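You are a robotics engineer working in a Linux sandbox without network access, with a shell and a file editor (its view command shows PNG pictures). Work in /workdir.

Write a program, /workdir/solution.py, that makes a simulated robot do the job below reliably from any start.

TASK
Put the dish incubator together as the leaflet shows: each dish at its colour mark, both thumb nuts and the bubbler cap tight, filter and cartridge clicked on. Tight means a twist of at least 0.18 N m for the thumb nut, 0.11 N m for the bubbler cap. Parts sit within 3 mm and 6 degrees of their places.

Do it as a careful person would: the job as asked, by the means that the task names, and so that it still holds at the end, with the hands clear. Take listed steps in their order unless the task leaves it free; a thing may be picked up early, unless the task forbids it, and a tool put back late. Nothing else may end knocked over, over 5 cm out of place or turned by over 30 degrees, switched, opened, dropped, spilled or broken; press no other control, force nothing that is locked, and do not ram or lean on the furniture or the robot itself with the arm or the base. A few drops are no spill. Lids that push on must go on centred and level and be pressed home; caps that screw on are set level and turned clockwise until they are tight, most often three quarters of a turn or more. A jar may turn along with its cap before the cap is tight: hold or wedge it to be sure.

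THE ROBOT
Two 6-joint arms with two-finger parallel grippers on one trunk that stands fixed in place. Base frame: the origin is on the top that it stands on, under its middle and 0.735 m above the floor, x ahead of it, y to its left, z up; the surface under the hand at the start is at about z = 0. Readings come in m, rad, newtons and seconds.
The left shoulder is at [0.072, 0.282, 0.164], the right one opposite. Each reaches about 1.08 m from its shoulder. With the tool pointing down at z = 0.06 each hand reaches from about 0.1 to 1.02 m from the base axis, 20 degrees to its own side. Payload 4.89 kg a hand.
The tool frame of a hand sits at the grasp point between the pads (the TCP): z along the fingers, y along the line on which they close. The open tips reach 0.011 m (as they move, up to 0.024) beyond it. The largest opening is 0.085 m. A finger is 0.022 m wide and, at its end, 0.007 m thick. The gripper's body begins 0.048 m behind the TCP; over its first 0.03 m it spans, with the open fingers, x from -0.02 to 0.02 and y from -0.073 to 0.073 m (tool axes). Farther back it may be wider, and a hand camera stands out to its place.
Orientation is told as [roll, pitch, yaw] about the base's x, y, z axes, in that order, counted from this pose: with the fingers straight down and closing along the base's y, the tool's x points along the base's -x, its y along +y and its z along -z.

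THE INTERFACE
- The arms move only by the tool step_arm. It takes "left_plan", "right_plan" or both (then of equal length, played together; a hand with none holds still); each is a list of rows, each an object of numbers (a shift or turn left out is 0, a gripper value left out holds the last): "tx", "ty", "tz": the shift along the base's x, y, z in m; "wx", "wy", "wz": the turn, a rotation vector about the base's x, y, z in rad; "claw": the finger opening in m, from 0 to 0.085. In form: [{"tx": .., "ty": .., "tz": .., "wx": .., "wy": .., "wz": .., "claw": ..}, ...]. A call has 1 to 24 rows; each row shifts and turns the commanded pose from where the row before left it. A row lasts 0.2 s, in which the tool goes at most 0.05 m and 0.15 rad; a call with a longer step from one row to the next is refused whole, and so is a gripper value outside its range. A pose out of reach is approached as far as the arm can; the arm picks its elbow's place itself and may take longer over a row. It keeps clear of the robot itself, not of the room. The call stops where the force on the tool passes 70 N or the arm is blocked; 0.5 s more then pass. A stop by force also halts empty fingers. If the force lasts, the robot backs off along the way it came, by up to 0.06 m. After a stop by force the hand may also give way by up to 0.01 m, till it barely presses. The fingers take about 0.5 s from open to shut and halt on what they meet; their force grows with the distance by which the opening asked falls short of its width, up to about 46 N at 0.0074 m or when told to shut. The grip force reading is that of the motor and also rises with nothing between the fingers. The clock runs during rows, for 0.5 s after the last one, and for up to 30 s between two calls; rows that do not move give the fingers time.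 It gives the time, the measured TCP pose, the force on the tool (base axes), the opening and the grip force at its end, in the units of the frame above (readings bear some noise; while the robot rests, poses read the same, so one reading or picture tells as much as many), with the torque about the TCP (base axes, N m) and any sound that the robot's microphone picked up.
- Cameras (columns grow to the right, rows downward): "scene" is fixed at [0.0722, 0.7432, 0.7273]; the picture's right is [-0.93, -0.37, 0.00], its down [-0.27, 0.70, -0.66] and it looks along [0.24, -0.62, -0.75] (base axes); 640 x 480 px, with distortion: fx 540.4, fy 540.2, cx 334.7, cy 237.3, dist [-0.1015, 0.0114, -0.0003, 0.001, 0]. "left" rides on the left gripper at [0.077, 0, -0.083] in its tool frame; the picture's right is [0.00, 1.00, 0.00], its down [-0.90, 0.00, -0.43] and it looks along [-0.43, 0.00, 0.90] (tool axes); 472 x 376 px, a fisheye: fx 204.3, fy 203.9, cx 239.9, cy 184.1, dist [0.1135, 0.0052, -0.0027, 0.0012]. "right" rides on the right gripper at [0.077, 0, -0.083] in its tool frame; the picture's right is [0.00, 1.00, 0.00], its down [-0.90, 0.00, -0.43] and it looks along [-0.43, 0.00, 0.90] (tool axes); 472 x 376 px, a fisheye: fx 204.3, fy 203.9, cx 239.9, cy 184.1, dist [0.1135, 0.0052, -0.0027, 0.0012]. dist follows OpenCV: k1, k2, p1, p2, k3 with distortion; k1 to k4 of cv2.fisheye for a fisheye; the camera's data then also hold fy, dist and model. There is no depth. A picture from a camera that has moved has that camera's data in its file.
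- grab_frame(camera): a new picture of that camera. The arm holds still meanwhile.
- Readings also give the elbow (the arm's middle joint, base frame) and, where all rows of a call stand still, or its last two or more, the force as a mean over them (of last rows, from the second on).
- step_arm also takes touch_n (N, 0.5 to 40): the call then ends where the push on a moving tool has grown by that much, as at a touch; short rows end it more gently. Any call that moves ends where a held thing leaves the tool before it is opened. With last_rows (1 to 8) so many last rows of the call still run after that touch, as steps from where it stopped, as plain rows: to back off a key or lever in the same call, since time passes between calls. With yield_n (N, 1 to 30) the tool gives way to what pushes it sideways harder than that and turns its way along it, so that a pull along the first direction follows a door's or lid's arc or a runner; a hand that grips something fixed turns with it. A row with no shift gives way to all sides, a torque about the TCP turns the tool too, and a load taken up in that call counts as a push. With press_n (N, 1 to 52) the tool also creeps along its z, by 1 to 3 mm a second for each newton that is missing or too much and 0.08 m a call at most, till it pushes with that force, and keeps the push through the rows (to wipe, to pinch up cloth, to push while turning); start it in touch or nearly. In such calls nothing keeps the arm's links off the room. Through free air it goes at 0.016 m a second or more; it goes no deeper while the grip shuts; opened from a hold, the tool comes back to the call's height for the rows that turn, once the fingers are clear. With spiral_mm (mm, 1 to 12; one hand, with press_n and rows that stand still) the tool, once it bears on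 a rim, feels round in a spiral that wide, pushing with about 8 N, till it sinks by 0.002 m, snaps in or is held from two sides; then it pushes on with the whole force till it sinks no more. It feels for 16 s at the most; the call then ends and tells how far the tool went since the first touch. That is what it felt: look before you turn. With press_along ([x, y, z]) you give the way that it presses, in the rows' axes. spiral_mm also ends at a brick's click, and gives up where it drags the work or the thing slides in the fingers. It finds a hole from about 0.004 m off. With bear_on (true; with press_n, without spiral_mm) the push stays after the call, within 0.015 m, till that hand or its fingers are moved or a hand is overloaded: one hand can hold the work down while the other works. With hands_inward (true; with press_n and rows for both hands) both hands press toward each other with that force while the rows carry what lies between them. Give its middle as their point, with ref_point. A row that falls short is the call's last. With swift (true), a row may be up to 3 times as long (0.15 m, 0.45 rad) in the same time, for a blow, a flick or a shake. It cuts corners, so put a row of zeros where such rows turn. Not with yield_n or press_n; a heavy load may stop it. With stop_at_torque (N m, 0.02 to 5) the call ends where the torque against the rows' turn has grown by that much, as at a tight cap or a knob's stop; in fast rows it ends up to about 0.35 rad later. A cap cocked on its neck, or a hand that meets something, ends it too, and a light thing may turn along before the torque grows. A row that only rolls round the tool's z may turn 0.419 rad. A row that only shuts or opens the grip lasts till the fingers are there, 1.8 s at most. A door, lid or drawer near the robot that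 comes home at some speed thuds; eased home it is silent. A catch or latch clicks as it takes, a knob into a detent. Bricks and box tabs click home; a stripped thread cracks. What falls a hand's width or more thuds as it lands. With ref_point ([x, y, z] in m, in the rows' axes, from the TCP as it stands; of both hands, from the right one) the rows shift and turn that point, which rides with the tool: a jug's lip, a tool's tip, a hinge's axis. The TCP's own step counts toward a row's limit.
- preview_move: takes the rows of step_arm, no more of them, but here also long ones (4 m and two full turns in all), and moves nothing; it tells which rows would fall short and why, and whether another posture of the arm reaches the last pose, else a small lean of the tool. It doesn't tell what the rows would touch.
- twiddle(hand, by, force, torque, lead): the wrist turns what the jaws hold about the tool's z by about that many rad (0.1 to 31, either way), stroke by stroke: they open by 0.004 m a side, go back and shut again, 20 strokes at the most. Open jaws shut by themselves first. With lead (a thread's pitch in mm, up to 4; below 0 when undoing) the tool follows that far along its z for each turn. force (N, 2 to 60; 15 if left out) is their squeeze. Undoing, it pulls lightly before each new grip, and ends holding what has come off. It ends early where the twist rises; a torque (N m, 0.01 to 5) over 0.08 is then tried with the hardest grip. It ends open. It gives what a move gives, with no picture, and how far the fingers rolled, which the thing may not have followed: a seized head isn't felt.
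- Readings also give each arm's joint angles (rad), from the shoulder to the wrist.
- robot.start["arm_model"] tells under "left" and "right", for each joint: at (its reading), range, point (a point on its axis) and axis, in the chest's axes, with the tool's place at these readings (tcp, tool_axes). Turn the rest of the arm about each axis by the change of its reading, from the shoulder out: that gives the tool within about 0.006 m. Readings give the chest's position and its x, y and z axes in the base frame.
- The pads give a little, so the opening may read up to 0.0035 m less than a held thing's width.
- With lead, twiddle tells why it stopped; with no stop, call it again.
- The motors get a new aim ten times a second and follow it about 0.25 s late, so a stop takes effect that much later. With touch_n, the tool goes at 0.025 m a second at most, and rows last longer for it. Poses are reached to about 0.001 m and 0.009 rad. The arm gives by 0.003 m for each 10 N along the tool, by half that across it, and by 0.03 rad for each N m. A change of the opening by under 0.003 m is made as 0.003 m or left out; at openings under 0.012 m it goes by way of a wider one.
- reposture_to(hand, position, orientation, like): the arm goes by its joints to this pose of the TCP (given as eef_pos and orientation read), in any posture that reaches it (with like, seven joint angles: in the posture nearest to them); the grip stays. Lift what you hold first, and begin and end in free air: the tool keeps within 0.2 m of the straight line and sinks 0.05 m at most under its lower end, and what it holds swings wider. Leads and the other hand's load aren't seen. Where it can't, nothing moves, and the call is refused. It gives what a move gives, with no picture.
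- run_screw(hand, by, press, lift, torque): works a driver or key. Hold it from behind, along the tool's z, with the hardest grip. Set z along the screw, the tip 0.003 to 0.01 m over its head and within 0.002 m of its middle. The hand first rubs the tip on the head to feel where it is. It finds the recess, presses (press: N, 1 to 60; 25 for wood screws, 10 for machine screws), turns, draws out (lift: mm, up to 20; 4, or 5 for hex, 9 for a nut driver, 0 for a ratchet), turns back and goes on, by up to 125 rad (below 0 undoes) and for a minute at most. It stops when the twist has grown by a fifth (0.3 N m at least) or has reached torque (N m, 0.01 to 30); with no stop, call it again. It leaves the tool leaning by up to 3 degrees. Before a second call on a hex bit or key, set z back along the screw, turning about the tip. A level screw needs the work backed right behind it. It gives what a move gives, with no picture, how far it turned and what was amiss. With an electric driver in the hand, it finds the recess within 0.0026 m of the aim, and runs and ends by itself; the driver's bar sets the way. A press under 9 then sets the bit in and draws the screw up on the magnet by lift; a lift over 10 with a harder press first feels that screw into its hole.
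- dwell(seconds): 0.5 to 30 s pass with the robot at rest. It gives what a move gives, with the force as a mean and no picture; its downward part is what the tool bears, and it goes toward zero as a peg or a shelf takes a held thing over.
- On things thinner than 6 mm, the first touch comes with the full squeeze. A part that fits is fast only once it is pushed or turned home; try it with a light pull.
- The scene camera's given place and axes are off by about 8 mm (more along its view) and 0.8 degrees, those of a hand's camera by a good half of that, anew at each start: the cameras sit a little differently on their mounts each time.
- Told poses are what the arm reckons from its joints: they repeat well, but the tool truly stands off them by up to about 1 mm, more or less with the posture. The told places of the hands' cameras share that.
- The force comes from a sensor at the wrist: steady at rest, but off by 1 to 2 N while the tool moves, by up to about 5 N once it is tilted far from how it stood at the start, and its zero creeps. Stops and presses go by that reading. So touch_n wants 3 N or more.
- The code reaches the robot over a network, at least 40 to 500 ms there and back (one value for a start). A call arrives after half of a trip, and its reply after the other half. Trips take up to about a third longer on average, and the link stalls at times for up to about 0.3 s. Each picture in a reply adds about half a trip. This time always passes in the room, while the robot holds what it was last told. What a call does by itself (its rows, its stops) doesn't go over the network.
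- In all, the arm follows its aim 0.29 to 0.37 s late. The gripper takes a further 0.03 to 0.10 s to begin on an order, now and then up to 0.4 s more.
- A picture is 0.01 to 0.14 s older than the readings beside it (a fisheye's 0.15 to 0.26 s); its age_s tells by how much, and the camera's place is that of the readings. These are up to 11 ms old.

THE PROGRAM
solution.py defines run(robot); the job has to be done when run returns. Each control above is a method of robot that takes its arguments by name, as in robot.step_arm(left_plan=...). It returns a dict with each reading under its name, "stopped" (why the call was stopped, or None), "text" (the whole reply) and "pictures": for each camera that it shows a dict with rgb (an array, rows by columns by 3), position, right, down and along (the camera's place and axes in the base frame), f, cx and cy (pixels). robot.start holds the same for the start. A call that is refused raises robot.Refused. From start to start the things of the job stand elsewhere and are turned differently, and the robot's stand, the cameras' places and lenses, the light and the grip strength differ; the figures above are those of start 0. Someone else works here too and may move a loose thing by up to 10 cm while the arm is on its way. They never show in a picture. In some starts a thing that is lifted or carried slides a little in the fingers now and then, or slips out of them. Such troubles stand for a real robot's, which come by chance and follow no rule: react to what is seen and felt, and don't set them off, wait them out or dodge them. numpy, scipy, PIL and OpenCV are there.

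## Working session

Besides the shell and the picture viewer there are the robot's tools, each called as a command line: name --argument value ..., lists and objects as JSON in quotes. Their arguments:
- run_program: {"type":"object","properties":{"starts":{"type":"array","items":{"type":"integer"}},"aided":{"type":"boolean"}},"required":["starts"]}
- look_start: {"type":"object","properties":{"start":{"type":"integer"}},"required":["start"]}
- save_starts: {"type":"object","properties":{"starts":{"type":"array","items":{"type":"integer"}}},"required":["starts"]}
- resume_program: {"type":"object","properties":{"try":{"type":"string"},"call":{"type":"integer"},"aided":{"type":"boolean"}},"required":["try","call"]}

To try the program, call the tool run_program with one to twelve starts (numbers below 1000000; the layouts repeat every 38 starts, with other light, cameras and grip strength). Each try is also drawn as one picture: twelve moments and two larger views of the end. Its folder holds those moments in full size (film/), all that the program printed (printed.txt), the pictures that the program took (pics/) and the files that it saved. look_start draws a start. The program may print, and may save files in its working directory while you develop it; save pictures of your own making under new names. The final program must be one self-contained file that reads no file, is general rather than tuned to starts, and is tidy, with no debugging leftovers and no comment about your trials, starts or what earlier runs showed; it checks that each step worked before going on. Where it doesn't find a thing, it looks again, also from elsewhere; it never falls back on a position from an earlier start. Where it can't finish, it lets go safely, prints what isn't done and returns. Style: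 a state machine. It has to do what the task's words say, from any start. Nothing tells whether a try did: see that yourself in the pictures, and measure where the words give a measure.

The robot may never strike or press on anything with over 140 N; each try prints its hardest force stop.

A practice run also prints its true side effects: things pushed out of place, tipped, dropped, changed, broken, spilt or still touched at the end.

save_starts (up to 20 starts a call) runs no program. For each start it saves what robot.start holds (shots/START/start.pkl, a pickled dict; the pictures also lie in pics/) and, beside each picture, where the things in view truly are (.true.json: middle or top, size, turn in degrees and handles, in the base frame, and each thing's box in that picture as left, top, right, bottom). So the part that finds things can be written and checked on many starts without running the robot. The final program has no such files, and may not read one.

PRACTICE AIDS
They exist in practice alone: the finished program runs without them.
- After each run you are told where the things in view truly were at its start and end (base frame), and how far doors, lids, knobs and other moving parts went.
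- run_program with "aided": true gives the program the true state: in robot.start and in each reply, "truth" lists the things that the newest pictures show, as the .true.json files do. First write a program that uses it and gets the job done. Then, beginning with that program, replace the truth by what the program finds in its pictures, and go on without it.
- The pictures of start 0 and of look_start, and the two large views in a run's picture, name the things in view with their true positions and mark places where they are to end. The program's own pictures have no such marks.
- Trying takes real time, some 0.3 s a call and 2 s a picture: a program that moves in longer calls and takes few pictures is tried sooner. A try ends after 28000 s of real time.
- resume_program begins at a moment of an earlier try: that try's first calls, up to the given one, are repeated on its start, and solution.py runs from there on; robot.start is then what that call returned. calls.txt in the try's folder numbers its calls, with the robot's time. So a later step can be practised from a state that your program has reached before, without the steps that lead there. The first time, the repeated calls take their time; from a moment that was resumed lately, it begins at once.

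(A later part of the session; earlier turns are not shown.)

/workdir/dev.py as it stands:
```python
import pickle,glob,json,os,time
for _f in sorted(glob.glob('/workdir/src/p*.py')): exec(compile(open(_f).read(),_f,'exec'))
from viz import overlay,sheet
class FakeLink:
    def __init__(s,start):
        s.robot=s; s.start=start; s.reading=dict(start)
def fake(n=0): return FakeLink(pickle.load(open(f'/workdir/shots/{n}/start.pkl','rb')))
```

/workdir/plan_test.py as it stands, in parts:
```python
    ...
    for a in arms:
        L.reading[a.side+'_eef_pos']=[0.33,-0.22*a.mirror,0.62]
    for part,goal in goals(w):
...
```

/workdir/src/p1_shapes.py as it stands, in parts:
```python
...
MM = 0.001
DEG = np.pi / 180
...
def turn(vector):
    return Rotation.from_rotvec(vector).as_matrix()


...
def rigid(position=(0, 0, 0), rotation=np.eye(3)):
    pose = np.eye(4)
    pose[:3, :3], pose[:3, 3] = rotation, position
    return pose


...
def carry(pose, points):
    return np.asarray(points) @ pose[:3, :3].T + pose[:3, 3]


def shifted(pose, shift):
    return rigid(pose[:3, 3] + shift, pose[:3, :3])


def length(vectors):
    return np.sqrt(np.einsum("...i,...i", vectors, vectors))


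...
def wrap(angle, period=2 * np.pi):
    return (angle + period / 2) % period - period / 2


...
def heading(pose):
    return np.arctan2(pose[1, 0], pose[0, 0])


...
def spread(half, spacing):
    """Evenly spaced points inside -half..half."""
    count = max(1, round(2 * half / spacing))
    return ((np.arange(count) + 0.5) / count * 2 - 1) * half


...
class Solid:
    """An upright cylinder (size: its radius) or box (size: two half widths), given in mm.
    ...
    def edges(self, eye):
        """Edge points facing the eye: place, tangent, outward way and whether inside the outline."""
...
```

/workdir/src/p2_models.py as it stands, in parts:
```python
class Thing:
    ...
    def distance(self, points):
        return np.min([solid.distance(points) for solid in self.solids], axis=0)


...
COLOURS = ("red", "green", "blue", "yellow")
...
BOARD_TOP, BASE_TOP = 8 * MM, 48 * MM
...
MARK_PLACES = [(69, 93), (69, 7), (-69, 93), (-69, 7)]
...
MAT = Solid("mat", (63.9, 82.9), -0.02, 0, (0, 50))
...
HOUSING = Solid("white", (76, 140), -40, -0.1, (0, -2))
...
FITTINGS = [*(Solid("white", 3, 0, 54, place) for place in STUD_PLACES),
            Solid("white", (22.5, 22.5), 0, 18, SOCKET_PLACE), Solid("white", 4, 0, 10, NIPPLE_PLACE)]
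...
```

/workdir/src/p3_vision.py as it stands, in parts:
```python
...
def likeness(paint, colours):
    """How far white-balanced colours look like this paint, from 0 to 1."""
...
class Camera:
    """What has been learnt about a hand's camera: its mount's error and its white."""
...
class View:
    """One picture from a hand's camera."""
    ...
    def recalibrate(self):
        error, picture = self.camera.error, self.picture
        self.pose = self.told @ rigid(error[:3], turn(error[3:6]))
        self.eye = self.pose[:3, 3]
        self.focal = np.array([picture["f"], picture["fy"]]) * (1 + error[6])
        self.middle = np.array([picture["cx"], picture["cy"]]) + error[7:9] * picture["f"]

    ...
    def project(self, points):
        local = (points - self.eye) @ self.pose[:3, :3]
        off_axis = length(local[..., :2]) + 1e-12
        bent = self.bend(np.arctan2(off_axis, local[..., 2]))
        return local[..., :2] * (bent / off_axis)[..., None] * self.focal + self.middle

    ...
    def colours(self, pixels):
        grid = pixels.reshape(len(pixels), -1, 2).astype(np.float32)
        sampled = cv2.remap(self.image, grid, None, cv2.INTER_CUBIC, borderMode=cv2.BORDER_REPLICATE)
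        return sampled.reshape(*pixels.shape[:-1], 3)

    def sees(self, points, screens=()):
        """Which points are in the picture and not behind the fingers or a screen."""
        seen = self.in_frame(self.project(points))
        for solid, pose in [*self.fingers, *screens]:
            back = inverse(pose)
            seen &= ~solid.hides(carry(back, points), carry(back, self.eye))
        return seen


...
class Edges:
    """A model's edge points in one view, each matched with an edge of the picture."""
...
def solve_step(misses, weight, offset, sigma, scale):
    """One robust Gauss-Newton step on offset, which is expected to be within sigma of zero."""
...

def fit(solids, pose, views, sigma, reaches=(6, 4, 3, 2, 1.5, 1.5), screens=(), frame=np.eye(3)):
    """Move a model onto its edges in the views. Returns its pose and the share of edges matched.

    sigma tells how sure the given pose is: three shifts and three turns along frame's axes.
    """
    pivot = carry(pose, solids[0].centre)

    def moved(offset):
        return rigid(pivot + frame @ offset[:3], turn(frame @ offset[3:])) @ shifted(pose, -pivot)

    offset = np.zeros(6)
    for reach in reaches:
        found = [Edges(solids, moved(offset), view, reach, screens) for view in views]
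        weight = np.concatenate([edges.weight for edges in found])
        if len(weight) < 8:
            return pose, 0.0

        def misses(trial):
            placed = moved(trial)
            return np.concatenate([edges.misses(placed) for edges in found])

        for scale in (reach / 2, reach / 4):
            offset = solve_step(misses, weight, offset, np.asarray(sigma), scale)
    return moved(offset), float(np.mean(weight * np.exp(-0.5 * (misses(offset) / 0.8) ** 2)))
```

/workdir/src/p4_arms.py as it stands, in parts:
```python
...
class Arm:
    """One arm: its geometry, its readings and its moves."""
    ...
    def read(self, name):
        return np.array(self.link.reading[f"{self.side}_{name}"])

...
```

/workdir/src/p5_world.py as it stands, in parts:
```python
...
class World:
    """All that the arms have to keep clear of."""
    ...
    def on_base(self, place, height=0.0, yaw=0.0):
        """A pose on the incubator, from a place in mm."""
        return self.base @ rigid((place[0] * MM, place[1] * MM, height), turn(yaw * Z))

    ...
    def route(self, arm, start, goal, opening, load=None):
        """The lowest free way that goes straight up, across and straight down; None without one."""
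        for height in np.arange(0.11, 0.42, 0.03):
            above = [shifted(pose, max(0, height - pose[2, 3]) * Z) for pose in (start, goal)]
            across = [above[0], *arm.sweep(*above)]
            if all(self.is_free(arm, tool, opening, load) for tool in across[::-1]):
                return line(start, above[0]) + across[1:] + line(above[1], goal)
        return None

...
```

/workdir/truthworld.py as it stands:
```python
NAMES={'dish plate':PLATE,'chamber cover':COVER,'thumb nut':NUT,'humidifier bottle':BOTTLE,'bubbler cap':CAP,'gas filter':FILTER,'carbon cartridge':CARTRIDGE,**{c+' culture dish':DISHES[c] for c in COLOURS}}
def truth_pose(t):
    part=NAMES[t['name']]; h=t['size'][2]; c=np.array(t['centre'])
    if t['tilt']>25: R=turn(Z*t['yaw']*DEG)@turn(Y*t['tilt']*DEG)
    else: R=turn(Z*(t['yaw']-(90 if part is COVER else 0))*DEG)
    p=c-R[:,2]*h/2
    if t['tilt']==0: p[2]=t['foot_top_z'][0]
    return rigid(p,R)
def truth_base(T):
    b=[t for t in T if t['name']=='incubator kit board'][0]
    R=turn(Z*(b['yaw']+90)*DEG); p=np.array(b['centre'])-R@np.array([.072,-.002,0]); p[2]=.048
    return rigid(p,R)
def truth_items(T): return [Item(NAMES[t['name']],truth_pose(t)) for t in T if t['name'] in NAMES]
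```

```bash
cd /workdir && python3 - <<'E'
s=open('src/p5_world.py').read()
s=s.replace('''            above = [shifted(pose, max(0, height - pose[2, 3]) * Z) for pose in (start, goal)]
''','''            above = [rigid((*pose[:2, 3], np.clip(pose[2, 3], height, max(height, 0.3))), pose[:3, :3])
                     for pose in (start, goal)]
''')
open('src/p5_world.py','w').write(s)
s=open('src/p3_vision.py').read()
i=s.index('def fit(')
s=s[:i]+'''def fit(solids, pose, views, sigma, reaches=(6, 4, 3, 2, 1.5, 1.5), screens=(), frame=np.eye(3)):
    """Move a model onto its edges in the views. Returns its pose and the share of edges matched.

    sigma tells how sure the given pose is: three shifts and three turns along frame's axes.
    With nine more values, the error of the views' camera is fitted as well.
    """
    pivot, camera = carry(pose, solids[0].centre), views[0].camera
    known_error = camera.error

    def moved(offset):
        if len(offset) > 6:
            camera.error = known_error + offset[6:]
            for view in views:
                view.recalibrate()
        return rigid(pivot + frame @ offset[:3], turn(frame @ offset[3:6])) @ shifted(pose, -pivot)

    def misses(offset):
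        placed = moved(offset)
        return np.concatenate([edges.misses(placed) for edges in found])

    offset = np.zeros(len(sigma))
    for reach in reaches:
        found = [Edges(solids, moved(offset), view, reach, screens) for view in views]
        weight = np.concatenate([edges.weight for edges in found])
        if len(weight) < 8:
            return pose, 0.0
        for scale in (reach / 2, reach / 4):
            offset = solve_step(misses, weight, offset, np.asarray(sigma), scale)
    return moved(offset), float(np.mean(weight * np.exp(-0.5 * (misses(offset) / 0.8) ** 2)))
'''
s=s.replace('''    def sees(self, points, screens=()):''','''    def paint_at(self, paint, points):
        return likeness(paint, self.colours(self.project(points)))

    def sees(self, points, screens=()):''')
open('src/p3_vision.py','w').write(s)
E
cat > src/p6_eyes.py <<'E'


# ---------------------------------------------------------------- finding things

def on_the_flat(shift, swing):
    """A fit's sigma for something that stands level at a known height."""
    return [shift, shift, 1e-5, 1e-5, 1e-5, swing]


CAMERA_SIGMA = [4 * MM] * 3 + [0.7 * DEG] * 3 + [0.004, 0.006, 0.006]


class Eyes:
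    """Keeps the world in step with the pictures."""

    def __init__(self, world):
        self.world = world
        self.marks = {}

    def face(self):
        """The flat features on the incubator's top."""
        return [MAT, *(Solid(colour, (3, 18), -0.02, 0, place) for colour, place in self.marks.items())]

    def screens(self, without=None):
        """The solids that may hide something."""
        things = [(item.part.shown, item.pose) for item in self.world.items if item is not without]
        return [(solid, pose) for solids, pose in [(FITTINGS, self.world.base), *things]
                for solid in solids if solid.paint != "glass"]

    @staticmethod
    def base_guesses(view):
        """Poses at which a plan of the picture looks like the white housing with its dark mat."""
        cell = 6 * MM
        xs, ys = np.arange(-0.1, 0.9, cell), np.arange(-0.85, 0.85, cell)
        grid = np.array(list(itertools.product(xs, ys, [BASE_TOP])))
        plan = np.where(view.sees(grid), view.colours(view.project(grid)[:, None])[:, 0].min(1), 0.5)
        plan = plan.reshape(len(xs), len(ys)).astype(np.float32)
        steps = np.arange(-30, 31) * cell
        patch, guesses = np.array(list(itertools.product(steps, steps, [-0.01 * MM]))), []
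        for yaw in np.arange(0, 360, 5) * DEG:
            local = patch @ turn(yaw * Z)
            outside = HOUSING.distance(local - MM * Z)
            shade = np.where(MAT.distance(local) <= 0, 0.15, np.where(outside <= 0, 1.0, 0.5))
            shade, mask = (image.reshape(61, 61).astype(np.float32) for image in (shade, outside < 20 * MM))
            match = np.nan_to_num(cv2.matchTemplate(plan, shade, cv2.TM_CCOEFF_NORMED, mask=mask), posinf=0)
            row, column = np.unravel_index(match.argmax(), match.shape)
            guesses.append((match.max(), rigid((xs[row + 30], ys[column + 30], BASE_TOP), turn(yaw * Z))))
        return [pose for score, pose in sorted(guesses, key=lambda guess: -guess[0])[:3] if score > 0.55]

    def find_base(self, views):
        """Search the views for the incubator. Returns its pose, or None."""
        best, best_quality = None, 0.3
        for view in views:
            for guess in self.base_guesses(view):
                pose, quality = fit([MAT], guess, [view], on_the_flat(10 * MM, 5 * DEG), (3, 2, 1.5))
                if quality > best_quality:
                    best, best_quality = pose, quality
        return best

    def read_marks(self, views):
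        """Learn which colour stands at which mark. Returns whether all four were clear."""
        votes = np.zeros((4, 4))
        for view, (row, place) in itertools.product(views, enumerate(MARK_PLACES)):
            strip = carry(self.world.on_base(place), np.outer(spread(14 * MM, 4 * MM), Y))
            strip = strip[view.sees(strip, self.screens())]
            if len(strip):
                votes[row] += [view.paint_at(colour, strip).sum() for colour in COLOURS]
        order = max(itertools.permutations(range(4)), key=lambda order: votes[range(4), order].sum())
        self.marks = {COLOURS[index]: place for index, place in zip(order, MARK_PLACES)}
        return (votes[range(4), order] > 0.6 * votes.sum(1) + 2).all()

    def calibrate(self, views):
        """Fit one camera's error, with the incubator's pose, to views from several sides."""
        world, camera = self.world, views[0].camera
        for sigma, reaches in [(8 * MM, (12, 9, 6, 4, 3)), (3 * MM, (2.5, 2, 1.5))]:
            world.base, quality = fit(self.face(), world.base, views, on_the_flat(sigma, 2 * DEG) + CAMERA_SIGMA,
                                      reaches, self.screens())
            if not self.marks and not self.read_marks(views):
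                self.marks = {}
        return quality > 0.5 and bool(self.marks) and length(camera.error[:3]) < 15 * MM
E
cat > data.py <<'E'
from dev import *
exec(open('/workdir/truthworld.py').read())
RUNS=[d for d in sorted(glob.glob('/workdir/runs/01[78]_*')) if len(glob.glob(d+'/v*.pkl'))>=8]
def load(d,cams=None):
    cams=cams or {'left':Camera(),'right':Camera()}; VS=[]; U=[]
    for f in sorted(glob.glob(d+'/v*.pkl')):
        x=pickle.load(open(f,'rb')); v=View(x['pic'],cams[x['side']],x['tool'],x['opening']); v.side=x['side']; v.label=x['label']; v.truth=x['truth']; VS.append(v)
        for t in x['truth'] or []:
            if not any(t['name']==o['name'] and length(np.subtract(t['centre'],o['centre']))<0.03 for o in U): U.append(t)
    return VS,U,cams
def calibrated(d):
    VS,U,cams=load(d); c=pickle.load(open(d+'/cal.pk','rb'))
    for k in cams: cams[k].error=c[k]
    for v in VS: v.recalibrate()
    L=fake(0); w=World([Arm(L,'left'),Arm(L,'right')]); w.base=w.bench=c['base']; e=Eyes(w); e.marks=c['marks']
    for a in w.arms: L.reading[a.side+'_eef_pos']=a.rest[:3,3]
    return VS,U,w,e
E
cat > t5.py <<'E'
from data import *
for d in RUNS:
    VS,U,cams=load(d); w=World([]); e=Eyes(w); t=time.time()
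    w.base=e.find_base(VS[:2]); t1=time.time()-t
    b=[t for t in U if t['name']=='incubator base']; tb=truth_base(U)
    if b: tb[:2,3]=np.array(b[0]['centre'][:2])+tb[:2,1]*0.002
    out='%s find %.1fs %s'%(d[-3:],t1,((w.base-tb)[:2,3]/MM).round(0))
    for side in cams:
        vs=[v for v in VS if v.side==side and v.label in('rest','half','cal')]
        if len(vs)<3: continue
        t=time.time(); ok=e.calibrate(vs); q=fit(e.face(),w.base,vs,on_the_flat(MM,DEG),(1.5,),e.screens())[1]
        er=cams[side].error
        out+=' | %s q%.2f %s %.1f sh%s lens%s'%(ok,q,((w.base-tb)[:2,3]/MM).round(1),wrap(heading(w.base)-heading(tb))/DEG,(er[:3]/MM).round(1),(er[6:]*204).round(1))
    print(out,''.join(c[0] for c in e.marks),'%.1fs'%(time.time()-t))
    pickle.dump({'left':cams['left'].error,'right':cams['right'].error,'base':w.base,'marks':e.marks},open(d+'/cal.pk','wb'))
E
python3 t5.py
```

```text
Traceback (most recent call last):
  File "/workdir/t5.py", line 4, in <module>
    w.base=e.find_base(VS[:2]); t1=time.time()-t
           ~~~~~~~~~~~^^^^^^^^
  File "/workdir/src/p6_eyes.py", line 54, in find_base
    for guess in self.base_guesses(view):
                 ~~~~~~~~~~~~~~~~~^^^^^^
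  File "/workdir/src/p6_eyes.py", line 36, in base_guesses
    plan = np.where(view.sees(grid), view.colours(view.project(grid)[:, None])[:, 0].min(1), 0.5)
                                     ~~~~~~~~~~~~^^^^^^^^^^^^^^^^^^^^^^^^^^^^^
  File "/workdir/src/p3_vision.py", line 93, in colours
    sampled = cv2.remap(self.image, grid, None, cv2.INTER_CUBIC, borderMode=cv2.BORDER_REPLICATE)
cv2.error: OpenCV(4.12.0) /io/opencv/modules/imgproc/src/imgwarp.cpp:1713: error: (-215:Assertion failed) dst.cols < SHRT_MAX && dst.rows < SHRT_MAX && src.cols < SHRT_MAX && src.rows < SHRT_MAX in function 'remap'
```

```bash
cd /workdir && ls && wc -l src/*.py *.py && cat src/p1_shapes.py src/p2_models.py
```

```text
__pycache__
ba0.py
base0.py
build.sh
cal006.npy
cam0.py
col1.py
data.py
dbg.py
dev.py
exp1.py
exp10.py
exp2.py
exp3.py
exp4.py
exp5.py
exp6.py
exp7.py
exp8.py
exp9.py
expc.py
layout.py
lib0.py
m1.py
m2.py
m3.py
meas.py
meas2.py
mont.py
montage.py
pics
plan_test.py
reach.py
runs
shots
solution.py
src
start0
t1.py
t2.py
t3.py
t4.py
t5.py
truth_tab.py
truthworld.py
view
viz.py
walls.py
   189 src/p1_shapes.py
   125 src/p2_models.py
   201 src/p3_vision.py
   170 src/p4_arms.py
   167 src/p5_world.py
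    80 src/p6_eyes.py
    51 ba0.py
     1 base0.py
    31 cam0.py
    26 col1.py
    17 data.py
     6 dbg.py
     7 dev.py
    18 exp1.py
    31 exp10.py
    29 exp2.py
    52 exp3.py
    22 exp4.py
    22 exp5.py
    38 exp6.py
    17 exp7.py
    22 exp8.py
    28 exp9.py
    24 expc.py
    19 layout.py
    37 lib0.py
    10 m1.py
    19 m2.py
    22 m3.py
    27 meas.py
    36 meas2.py
    15 mont.py
    15 montage.py
    20 plan_test.py
     7 reach.py
   907 solution.py
    13 t1.py
    19 t2.py
    14 t3.py
     4 t4.py
    15 t5.py
    16 truth_tab.py
    13 truthworld.py
    22 viz.py
    17 walls.py
  2641 total
"""Put the dish incubator together, in the leaflet's order.

Every part is a small model of boxes and cylinders. The same models are fitted to the
hand cameras' pictures and are used to plan grasps and paths that touch nothing else.
Poses are 4 x 4 matrices in the robot's base frame; lengths are in metres.
"""
import functools
import itertools
from dataclasses import dataclass

import cv2
import numpy as np
from scipy.spatial.transform import Rotation

MM = 0.001
DEG = np.pi / 180
X, Y, Z = np.eye(3)


# ---------------------------------------------------------------- poses

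def turn(vector):
    return Rotation.from_rotvec(vector).as_matrix()


def rotvec(matrix):
    return Rotation.from_matrix(matrix).as_rotvec()


def rigid(position=(0, 0, 0), rotation=np.eye(3)):
    pose = np.eye(4)
    pose[:3, :3], pose[:3, 3] = rotation, position
    return pose


def inverse(pose):
    return rigid(-pose[:3, 3] @ pose[:3, :3], pose[:3, :3].T)


def carry(pose, points):
    return np.asarray(points) @ pose[:3, :3].T + pose[:3, 3]


def shifted(pose, shift):
    return rigid(pose[:3, 3] + shift, pose[:3, :3])


def length(vectors):
    return np.sqrt(np.einsum("...i,...i", vectors, vectors))


def unit(vectors):
    return vectors / (length(vectors)[..., None] + 1e-12)


def wrap(angle, period=2 * np.pi):
    return (angle + period / 2) % period - period / 2


def angle_between(a, b):
    return np.arccos(np.clip(a @ b, -1, 1))


def shortest_turn(a, b):
    """The rotation vector that takes unit vector a to unit vector b."""
    return unit(np.cross(a, b)) * angle_between(a, b)


def level_across(axis):
    """A rotation whose z is this axis and whose x is level."""
    across = unit(np.cross(Z, axis))
    return np.array([across, np.cross(axis, across), axis]).T


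def heading(pose):
    return np.arctan2(pose[1, 0], pose[0, 0])


def tilt(pose):
    return angle_between(pose[:3, 2], Z)


def circle(count):
    angles = (np.arange(count) + 0.5) * 2 * np.pi / count
    return np.c_[np.cos(angles), np.sin(angles), np.zeros(count)]


def spread(half, spacing):
    """Evenly spaced points inside -half..half."""
    count = max(1, round(2 * half / spacing))
    return ((np.arange(count) + 0.5) / count * 2 - 1) * half


# ---------------------------------------------------------------- shapes

class Solid:
    """An upright cylinder (size: its radius) or box (size: two half widths), given in mm.

    holes lists round openings in its end faces as (radius, y, +1 top or -1 bottom).
    """

    def __init__(self, paint, size, low, high, at=(0, 0), holes=()):
        self.paint = paint
        self.round = np.isscalar(size)
        self.half = np.array([*np.broadcast_to(size, 2), (high - low) / 2]) * MM
        self.centre = np.array([*at, (low + high) / 2]) * MM
        self.holes = [(radius * MM, y * MM, side) for radius, y, side in holes]
        self.rims = None

    def distance(self, points):
        offset = np.abs(points - self.centre)
        if self.round:
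            gaps = np.stack([length(offset[..., :2]) - self.half[0], offset[..., 2] - self.half[2]], -1)
        else:
            gaps = offset - self.half
        return length(np.maximum(gaps, 0)) + np.minimum(gaps.max(-1), 0)

    def hides(self, points, eye):
        """Which points have this solid between them and the eye."""
        start, ray = points - self.centre, eye - points + 1e-9
        near, far = (-self.half - start) / ray, (self.half - start) / ray
        enter, leave = np.minimum(near, far).max(1), np.maximum(near, far).min(1)
        if self.round:
            a, b = (ray[:, :2] ** 2).sum(1), (start[:, :2] * ray[:, :2]).sum(1)
            root = np.sqrt(np.maximum(b * b - a * ((start[:, :2] ** 2).sum(1) - self.half[0] ** 2), 0))
            enter, leave = np.maximum(enter, (-b - root) / a), np.minimum(leave, (-b + root) / a)
        return np.maximum(enter, 0) < np.minimum(leave, 1)

    def skin(self, spacing):
        """Points on the surface, and their normals."""
        points, normals = [], []
        for axis, side in itertools.product([2] if self.round else range(3), (-1, 1)):
            ranges = [[side * h] if i == axis else spread(h, spacing) for i, h in enumerate(self.half)]
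            face = np.array(list(itertools.product(*ranges)))
            if self.round:
                face = face[length(face[:, :2]) < self.half[0]]
            for radius, y, hole_side in self.holes:
                if axis == 2 and side == hole_side:
                    face = face[length(face[:, :2] - (0, y)) > radius]
            points.append(face)
            normals.append(np.tile(side * np.eye(3)[axis], (len(face), 1)))
        if self.round:
            radial = circle(max(8, round(2 * np.pi * self.half[0] / spacing)))
            for height in spread(self.half[2], spacing):
                points.append(radial * self.half[0] + height * Z)
                normals.append(radial)
        return np.vstack(points) + self.centre, np.vstack(normals)

    def sharp_edges(self):
        """Rows of (point, normal of one face, normal of the other, is a hole's rim)."""
        rows = []
        spacing = np.clip(self.half.max() / 7, 2 * MM, 4 * MM)

        def ring(radius, y, side, hole):
            for radial in circle(max(8, round(2 * np.pi * radius / spacing))):
                point = radial * radius + (0, y, side * self.half[2])
                rows.append([*point, *side * Z, *(-radial if hole else radial), hole])

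        for radius, y, side in self.holes:
            ring(radius, y, side, True)
        if self.round:
            for side in (-1, 1):
                ring(self.half[0], 0, side, False)
        else:
            for (i, j, k), a, b in itertools.product([(2, 0, 1), (2, 1, 0), (0, 1, 2)], (-1, 1), (-1, 1)):
                first, second = a * np.eye(3)[i], b * np.eye(3)[j]
                for along in spread(self.half[k] * 0.85, spacing):
                    rows.append([*(first + second) * self.half + along * np.eye(3)[k], *first, *second, False])
        return np.array(rows)

    def edges(self, eye):
        """Edge points facing the eye: place, tangent, outward way and whether inside the outline."""
        if self.rims is None:
            self.rims = self.sharp_edges()
        points, first, second, hole = self.rims[:, :3], self.rims[:, 3:6], self.rims[:, 6:9], self.rims[:, 9] > 0
        eye = eye - self.centre
        sees_first, sees_second = ((eye - points) * first).sum(1) > 0, ((eye - points) * second).sum(1) > 0
        seen = sees_first | (sees_second & ~hole)
        crease = sees_first & sees_second & ~hole
        outward = np.where((hole | crease)[:, None], second, first + second)
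        rows = np.c_[points, np.cross(first, second), outward, crease][seen]
        if self.round and length(eye[:2]) > 1.5 * self.half[0]:
            for side in (-1, 1):
                radial = turn(side * np.arccos(self.half[0] / length(eye[:2])) * Z) @ unit(eye * (1, 1, 0))
                line = [[*radial * self.half[0] + height * Z, *Z, *radial, False]
                        for height in spread(self.half[2], 2 * MM)]
                rows = np.vstack([rows, line])
        rows[:, :3] += self.centre
        return rows


class Thing:
    """Solids that belong together, in a frame at the middle of their underside."""

    def __init__(self, solids):
        self.solids = solids
        self.middle = np.mean([solid.centre for solid in solids], axis=0)
        self.bound = max(length(np.abs(solid.centre - self.middle) + solid.half) for solid in solids)

    def distance(self, points):
        return np.min([solid.distance(points) for solid in self.solids], axis=0)


class Part(Thing):
    """A loose part of the kit. Its first solid is the one that is looked for in pictures.

    width: its size between the fingers. grip: the height at which they take it, and bite: how
    far their tips go past that. sides: how many turns about its axis look alike (0: round).
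    side_grip: the height at which it is taken when it lies, if it can lie.
    """

    def __init__(self, name, solids, width, grip, bite, sides=0, side_grip=None, unseen=()):
        super().__init__([*solids, *unseen])
        self.name, self.shown, self.sides = name, solids, sides
        self.width, self.grip, self.bite = width * MM, grip * MM, bite * MM
        self.side_grip = side_grip and side_grip * MM
        self.skin = np.vstack([solid.skin(max(4 * MM, solid.half.max() / 6))[0] for solid in self.solids])

    def hold(self, lean, tipped, slide=0.0):
        """The part's pose in the frame of a tool that takes it across its x, leaning off its axis."""
        if tipped < 30 * DEG:
            height, bite, slant = self.grip, self.bite, abs(lean)
        else:
            height, bite, slant = self.side_grip or self.grip, self.width / 2 - 3 * MM, abs(tipped - abs(lean))
        depth = min((bite - PAD_HALF_WIDTH * np.sin(slant)) / np.cos(slant), 14 * MM)
        axes = turn(lean * X) @ np.array([Y, X, -Z]).T
        return inverse(rigid((height + slide) * Z + (depth - tip_reach(self.width)) * axes[:, 2], axes))


COLOURS = ("red", "green", "blue", "yellow")
PLATE = Part("dish plate", [Solid("yellow", (28, 52), 0, 13, holes=[(18.6, 26, 1), (18.6, -26, 1)])],
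             width=56, grip=7, bite=4.5, sides=2)
DISHES = {colour: Part(colour + " dish", [Solid(colour, 18, 7, 14, holes=[(11, 0, 1)])],
                       width=37, grip=10.5, bite=4, unseen=[Solid("glass", 17.5, 0, 7)]) for colour in COLOURS}
COVER = Part("cover", [Solid("blue", (5.2, 25.2), 38, 57.6)],
             width=12, grip=49, bite=6.5, sides=2, unseen=[Solid("glass", (62, 81), 0, 38)])
NUT = Part("thumb nut", [Solid("black", 12.7, 4, 14), Solid("black", 7, 0, 4)],
           width=25.4, grip=9, bite=5, side_grip=8)
BOTTLE = Part("bottle", [Solid("white", 12.3, 54, 68, holes=[(7.9, 0, 1)]), Solid("glass", (17.6, 17.6), 0, 53.5)],
              width=34, grip=42, bite=10, sides=4, side_grip=38)
CAP = Part("bubbler cap", [Solid("blue", 17, 35, 53), Solid("white", 4, 53, 63), Solid("white", 2.8, 0, 35)],
           width=34, grip=44, bite=7, side_grip=44)
FILTER = Part("gas filter", [Solid("yellow", 15, 12, 20), Solid("white", 3, 20, 32)],
              width=30, grip=16, bite=6, side_grip=16, unseen=[Solid("white", 7, 0, 12)])
CARTRIDGE = Part("cartridge", [Solid("black", 12.9, 12, 50), Solid("green", 12.8, 50, 58),
                               Solid("white", 13, 0, 12, holes=[(4.3, 0, -1)])],
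                 width=26, grip=45, bite=12, side_grip=41)
KIT = [PLATE, PLATE, *DISHES.values(), COVER, NUT, NUT, BOTTLE, CAP, FILTER, CARTRIDGE]

# The incubator's frame lies on its top face: x toward the leaflet, y to the left. Sizes in mm.
BOARD_TOP, BASE_TOP = 8 * MM, 48 * MM
PLATE_PLACES = [(0, 93), (0, 7)]
MARK_PLACES = [(69, 93), (69, 7), (-69, 93), (-69, 7)]
STUD_PLACES = [(44, 50), (-44, 50)]
SOCKET_PLACE, NIPPLE_PLACE, HOLDER_PLACE = (30, -92), (-40, -100), (132, -322)
WELL_OFFSET, WELL_FLOOR = 26, 9
MAT = Solid("mat", (63.9, 82.9), -0.02, 0, (0, 50))
BOARD = Solid("board", (155, 380), -48, -40, (72, -2))
HOUSING = Solid("white", (76, 140), -40, -0.1, (0, -2))
HOLDER = Solid("white", 16, -40, -2, HOLDER_PLACE)
FITTINGS = [*(Solid("white", 3, 0, 54, place) for place in STUD_PLACES),
            Solid("white", (22.5, 22.5), 0, 18, SOCKET_PLACE), Solid("white", 4, 0, 10, NIPPLE_PLACE)]
PINS = [Solid("white", 4, -40, -31, place) for place in [(100, -257), (33, -324), (-33, -324)]]
BENCH = Thing([Solid("white", (2000, 2000), -148, -48), BOARD])
WALLS = Thing([Solid("white", (50, 2000), -50, 1500, (505, 0)), Solid("white", (2000, 50), -50, 1500, (0, -720))])
BASE = Thing([HOUSING, *FITTINGS])
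FIXTURES = [Thing([HOLDER]), Thing(PINS)]
LEAFLET = Thing([Solid("white", (30, 212), 0, 300, (30, 0))])
LEAFLET_POSE = rigid((245 * MM, 0, -BASE_TOP), turn(27 * DEG * Y))
MAST = Thing([Solid("black", 60, 0, 220)])


# ---------------------------------------------------------------- the hand

WIDE_OPEN = 0.085
DOWN = np.diag([-1.0, 1.0, -1.0])
LENS = np.array([0.077, 0, -0.083])
PAD_HALF_WIDTH = 11 * MM
WRIST_SOLIDS = [Solid("hand", 39, -145, -85), Solid("hand", (19, 18), -113, -76, (82, 0)),
                Solid("hand", (20, 8), -122, -96, (52, 0)), Solid("hand", (15, 20), -114, -76, (-44, 0))]


def tip_reach(opening):
    """How far the finger tips stand beyond the TCP."""
    return np.sqrt(0.0575 ** 2 - (opening / 2 - 0.0056) ** 2) - 0.033


def finger_solids(opening):
    half, tip = opening / 2 / MM, tip_reach(opening) / MM
    solids = [Solid("hand", (20, max(63, half + 31)), -100, min(-48, tip - 62))]
    for side in (-1, 1):
        solids += [Solid("hand", (11.5, 4), tip - 40, tip, (0, side * (half + 4))),
                   Solid("hand", (14, 9), tip - 48, tip - 36, (0, side * (half + 9))),
                   Solid("hand", (19, 16), tip - 64, tip - 45, (0, side * (half + 15)))]
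    return solids


@functools.lru_cache(maxsize=None)
def hand_points(opening):
    """Points on the hand's surface, in the tool's frame."""
    solids = finger_solids(opening) + WRIST_SOLIDS
    points = [solid.skin(np.clip(solid.half.min(), 6 * MM, 12 * MM))[0] for solid in solids]
    corners = np.array(list(itertools.product((-1, 1), repeat=3)))
    return np.vstack(points + [solid.centre + corners * solid.half for solid in solids if not solid.round])


def attitude(yaw, lean=np.zeros(3)):
    """The tool pointing down, turned by yaw and then leaned by a level rotation vector."""
    return turn(lean) @ turn(yaw * Z) @ DOWN


def yaw_and_lean(tool):
    lean = shortest_turn(-Z, tool[:3, 2])
    return heading(turn(-lean) @ tool[:3, :3] @ DOWN), lean
```

```bash
cd /workdir && cat src/p3_vision.py src/p6_eyes.py
```

```text
# ---------------------------------------------------------------- pictures

def ramp(value, low, high):
    return np.clip((value - low) / (high - low), 0, 1)


def likeness(paint, colours):
    """How far white-balanced colours look like this paint, from 0 to 1."""
    red, green, blue = np.moveaxis(colours, -1, 0)
    top, low = colours.max(-1), colours.min(-1)
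    scale = top + 0.06
    if paint == "red":
        return ramp((red - np.maximum(green, blue)) / scale, 0.28, 0.42)
    if paint == "green":
        return ramp((green - np.maximum(red, blue)) / scale, 0.10, 0.22)
    if paint == "blue":
        return ramp((blue - red) / scale, 0.25, 0.40) * ramp((blue - green) / scale, 0.08, 0.18)
    if paint == "yellow":
        return ramp((np.minimum(red, green) - blue) / scale, 0.17, 0.30)
    if paint == "black":
        return ramp(top, 0.34, 0.24) * ramp(top - low, 0.12, 0.07)
    if paint == "mat":
        return ramp(top, 0.62, 0.45) * ramp(top - low, 0.16, 0.09)
    if paint == "white":
        return ramp(top, 0.3, 0.5) * ramp((blue - red) / scale, 0.12, 0.05) * ramp((top - low) / scale, 0.25, 0.15)
    return ramp(top, 0.3, 0.5) * ramp((blue - red) / scale, -0.02, 0.06) * ramp((top - low) / scale, 0.42, 0.32)


class Camera:
    """What has been learnt about a hand's camera: its mount's error and its white."""

    def __init__(self):
        self.error = np.zeros(9)  # shift, turn, then scale and centre of the lens
        self.white = None


class View:
    """One picture from a hand's camera."""

    def __init__(self, picture, camera, tool, opening):
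        self.picture, self.camera, self.tool = picture, camera, tool
        axes = np.array([picture["right"], picture["down"], picture["along"]], float).T
        self.told = rigid(picture["position"], turn(rotvec(axes)))
        self.fingers = [(solid, tool) for solid in finger_solids(opening)]
        rgb = np.asarray(picture["rgb"], np.float32)
        if camera.white is None:
            camera.white = self.bench_white(rgb)
        self.image = rgb / camera.white
        self.recalibrate()

    @staticmethod
    def bench_white(rgb):
        pixels = rgb[:len(rgb) // 2].reshape(-1, 3)
        level = pixels.min(1)
        low, high = np.percentile(level, [72, 92])
        return np.median(pixels[(level >= low) & (level <= high)], axis=0).astype(np.float32)

    def recalibrate(self):
        error, picture = self.camera.error, self.picture
        self.pose = self.told @ rigid(error[:3], turn(error[3:6]))
        self.eye = self.pose[:3, 3]
        self.focal = np.array([picture["f"], picture["fy"]]) * (1 + error[6])
        self.middle = np.array([picture["cx"], picture["cy"]]) + error[7:9] * picture["f"]

    def bend(self, angle):
        return angle * np.polyval([*self.picture["dist"][::-1], 1], angle ** 2)

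    def project(self, points):
        local = (points - self.eye) @ self.pose[:3, :3]
        off_axis = length(local[..., :2]) + 1e-12
        bent = self.bend(np.arctan2(off_axis, local[..., 2]))
        return local[..., :2] * (bent / off_axis)[..., None] * self.focal + self.middle

    def ray(self, pixels):
        flat = (pixels - self.middle) / self.focal
        angles = np.linspace(0, 1.4, 200)
        angle = np.interp(length(flat), self.bend(angles), angles)[..., None]
        return np.concatenate([unit(flat) * np.sin(angle), np.cos(angle)], -1) @ self.pose[:3, :3].T

    def at_height(self, pixels, height):
        rays = self.ray(pixels)
        return self.eye + rays * ((height - self.eye[2]) / np.minimum(rays[..., 2:], -0.05))

    def in_frame(self, pixels, margin=4):
        size = np.array(self.image.shape[1::-1])
        inside = ((pixels > margin) & (pixels < size - 1 - margin)).all(-1)
        return inside & (length(pixels - self.middle) < 0.51 * size[0] - margin)

    def colours(self, pixels):
        grid = pixels.reshape(len(pixels), -1, 2).astype(np.float32)
        sampled = cv2.remap(self.image, grid, None, cv2.INTER_CUBIC, borderMode=cv2.BORDER_REPLICATE)
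        return sampled.reshape(*pixels.shape[:-1], 3)

    def paint_at(self, paint, points):
        return likeness(paint, self.colours(self.project(points)))

    def sees(self, points, screens=()):
        """Which points are in the picture and not behind the fingers or a screen."""
        seen = self.in_frame(self.project(points))
        for solid, pose in [*self.fingers, *screens]:
            back = inverse(pose)
            seen &= ~solid.hides(carry(back, points), carry(back, self.eye))
        return seen


# ---------------------------------------------------------------- fitting models to pictures

PIXEL_NOISE = 0.8


class Edges:
    """A model's edge points in one view, each matched with an edge of the picture."""

    def __init__(self, solids, pose, view, reach, screens=()):
        eye = carry(inverse(pose), view.eye)
        groups = [solid.edges(eye) for solid in solids]
        owner = np.repeat(np.arange(len(solids)), [len(group) for group in groups])
        rows = np.vstack(groups)
        lifted = rows[:, :3] + 0.1 * MM * unit(eye - rows[:, :3])
        seen = view.sees(carry(pose, lifted), screens)
        for index, solid in enumerate(solids):
            if solid.paint != "glass":
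                seen &= (owner == index) | ~solid.hides(lifted, eye)
        self.view, self.owner, self.local = view, owner[seen], rows[seen, :3]
        self.share_seen = seen.mean()
        self.normal, self.target, self.weight = np.zeros((0, 2)), np.zeros((0, 2)), np.zeros(0)
        if seen.any():
            self.match(solids, pose, rows[seen], reach)

    def match(self, solids, pose, rows, reach):
        """Search across each edge for the nearest step out of the solid's paint."""
        view = self.view
        pixels = view.project(carry(pose, self.local))
        tangent = unit(view.project(carry(pose, self.local + 0.1 * MM * rows[:, 3:6])) - pixels)
        outward = view.project(carry(pose, self.local + 0.1 * MM * rows[:, 6:9])) - pixels
        normal = tangent[:, ::-1] * (1, -1)
        normal *= np.sign((normal * outward).sum(1) + 1e-12)[:, None]
        pad = 4
        steps = np.arange(-round(2 * reach) - pad, round(2 * reach) + pad + 1) / 2
        line = pixels[:, None] + steps[:, None] * normal[:, None]
        profile = sum(view.colours(line + side * tangent[:, None]) for side in (-0.8, 0, 0.8)) / 3
        slope = length(np.gradient(profile, 0.5, axis=1))
        like = np.zeros_like(slope)
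        for index in np.unique(self.owner):
            like[self.owner == index] = likeness(solids[index].paint, profile[self.owner == index])
        inner, outer = like[:, :-2 * pad], like[:, 2 * pad:]
        before, peak, after = (slope[:, pad + k:slope.shape[1] - pad + k] for k in (-1, 0, 1))
        crease = rows[:, 9:10] > 0
        merit = np.tanh(peak / 0.07) * inner * np.where(crease, outer, 1 - 0.6 * outer)
        merit *= (peak >= before) & (peak > after)
        steps = steps[pad:-pad]
        best = np.arange(len(rows)), (merit * np.exp(-0.5 * (steps / reach) ** 2)).argmax(1)
        curve = np.minimum(before - 2 * peak + after, -1e-6)[best]
        offset = steps[best[1]] + np.clip(0.25 * (before - after)[best] / curve, -0.25, 0.25)
        self.normal, self.target, self.weight = normal, pixels + offset[:, None] * normal, merit[best]

    def misses(self, pose):
        """Distances in pixels from the model's edge points to their matches."""
        return ((self.view.project(carry(pose, self.local)) - self.target) * self.normal).sum(1)


def solve_step(misses, weight, offset, sigma, scale):
    """One robust Gauss-Newton step on offset, which is expected to be within sigma of zero."""
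    now = misses(offset)
    slopes = np.stack([misses(offset + 1e-5 * axis) - now for axis in np.eye(len(offset))], 1) / 1e-5
    weight = weight / (1 + (now / scale) ** 2) / PIXEL_NOISE ** 2
    information = slopes.T @ (slopes * weight[:, None]) + np.diag(sigma ** -2.0)
    return offset - np.linalg.solve(information, slopes.T @ (weight * now) + offset / sigma ** 2)


def fit(solids, pose, views, sigma, reaches=(6, 4, 3, 2, 1.5, 1.5), screens=(), frame=np.eye(3)):
    """Move a model onto its edges in the views. Returns its pose and the share of edges matched.

    sigma tells how sure the given pose is: three shifts and three turns along frame's axes.
    With nine more values, the error of the views' camera is fitted as well.
    """
    pivot, camera = carry(pose, solids[0].centre), views[0].camera
    known_error = camera.error

    def moved(offset):
        if len(offset) > 6:
            camera.error = known_error + offset[6:]
            for view in views:
                view.recalibrate()
        return rigid(pivot + frame @ offset[:3], turn(frame @ offset[3:6])) @ shifted(pose, -pivot)

    def misses(offset):
        placed = moved(offset)
        return np.concatenate([edges.misses(placed) for edges in found])

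    offset = np.zeros(len(sigma))
    for reach in reaches:
        found = [Edges(solids, moved(offset), view, reach, screens) for view in views]
        weight = np.concatenate([edges.weight for edges in found])
        if len(weight) < 8:
            return pose, 0.0
        for scale in (reach / 2, reach / 4):
            offset = solve_step(misses, weight, offset, np.asarray(sigma), scale)
    return moved(offset), float(np.mean(weight * np.exp(-0.5 * (misses(offset) / 0.8) ** 2)))


# ---------------------------------------------------------------- finding things

def on_the_flat(shift, swing):
    """A fit's sigma for something that stands level at a known height."""
    return [shift, shift, 1e-5, 1e-5, 1e-5, swing]


CAMERA_SIGMA = [4 * MM] * 3 + [0.7 * DEG] * 3 + [0.004, 0.006, 0.006]


class Eyes:
    """Keeps the world in step with the pictures."""

    def __init__(self, world):
        self.world = world
        self.marks = {}

    def face(self):
        """The flat features on the incubator's top."""
        return [MAT, *(Solid(colour, (3, 18), -0.02, 0, place) for colour, place in self.marks.items())]

    def screens(self, without=None):
        """The solids that may hide something."""
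        things = [(item.part.shown, item.pose) for item in self.world.items if item is not without]
        return [(solid, pose) for solids, pose in [(FITTINGS, self.world.base), *things]
                for solid in solids if solid.paint != "glass"]

    @staticmethod
    def base_guesses(view):
        """Poses at which a plan of the picture looks like the white housing with its dark mat."""
        cell = 6 * MM
        xs, ys = np.arange(-0.1, 0.9, cell), np.arange(-0.85, 0.85, cell)
        grid = np.array(list(itertools.product(xs, ys, [BASE_TOP])))
        plan = np.where(view.sees(grid), view.colours(view.project(grid)[:, None])[:, 0].min(1), 0.5)
        plan = plan.reshape(len(xs), len(ys)).astype(np.float32)
        steps = np.arange(-30, 31) * cell
        patch, guesses = np.array(list(itertools.product(steps, steps, [-0.01 * MM]))), []
        for yaw in np.arange(0, 360, 5) * DEG:
            local = patch @ turn(yaw * Z)
            outside = HOUSING.distance(local - MM * Z)
            shade = np.where(MAT.distance(local) <= 0, 0.15, np.where(outside <= 0, 1.0, 0.5))
            shade, mask = (image.reshape(61, 61).astype(np.float32) for image in (shade, outside < 20 * MM))
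            match = np.nan_to_num(cv2.matchTemplate(plan, shade, cv2.TM_CCOEFF_NORMED, mask=mask), posinf=0)
            row, column = np.unravel_index(match.argmax(), match.shape)
            guesses.append((match.max(), rigid((xs[row + 30], ys[column + 30], BASE_TOP), turn(yaw * Z))))
        return [pose for score, pose in sorted(guesses, key=lambda guess: -guess[0])[:3] if score > 0.55]

    def find_base(self, views):
        """Search the views for the incubator. Returns its pose, or None."""
        best, best_quality = None, 0.3
        for view in views:
            for guess in self.base_guesses(view):
                pose, quality = fit([MAT], guess, [view], on_the_flat(10 * MM, 5 * DEG), (3, 2, 1.5))
                if quality > best_quality:
                    best, best_quality = pose, quality
        return best

    def read_marks(self, views):
        """Learn which colour stands at which mark. Returns whether all four were clear."""
        votes = np.zeros((4, 4))
        for view, (row, place) in itertools.product(views, enumerate(MARK_PLACES)):
            strip = carry(self.world.on_base(place), np.outer(spread(14 * MM, 4 * MM), Y))
            strip = strip[view.sees(strip, self.screens())]
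            if len(strip):
                votes[row] += [view.paint_at(colour, strip).sum() for colour in COLOURS]
        order = max(itertools.permutations(range(4)), key=lambda order: votes[range(4), order].sum())
        self.marks = {COLOURS[index]: place for index, place in zip(order, MARK_PLACES)}
        return (votes[range(4), order] > 0.6 * votes.sum(1) + 2).all()

    def calibrate(self, views):
        """Fit one camera's error, with the incubator's pose, to views from several sides."""
        world, camera = self.world, views[0].camera
        for sigma, reaches in [(8 * MM, (12, 9, 6, 4, 3)), (3 * MM, (2.5, 2, 1.5))]:
            world.base, quality = fit(self.face(), world.base, views, on_the_flat(sigma, 2 * DEG) + CAMERA_SIGMA,
                                      reaches, self.screens())
            if not self.marks and not self.read_marks(views):
                self.marks = {}
        return quality > 0.5 and bool(self.marks) and length(camera.error[:3]) < 15 * MM
```

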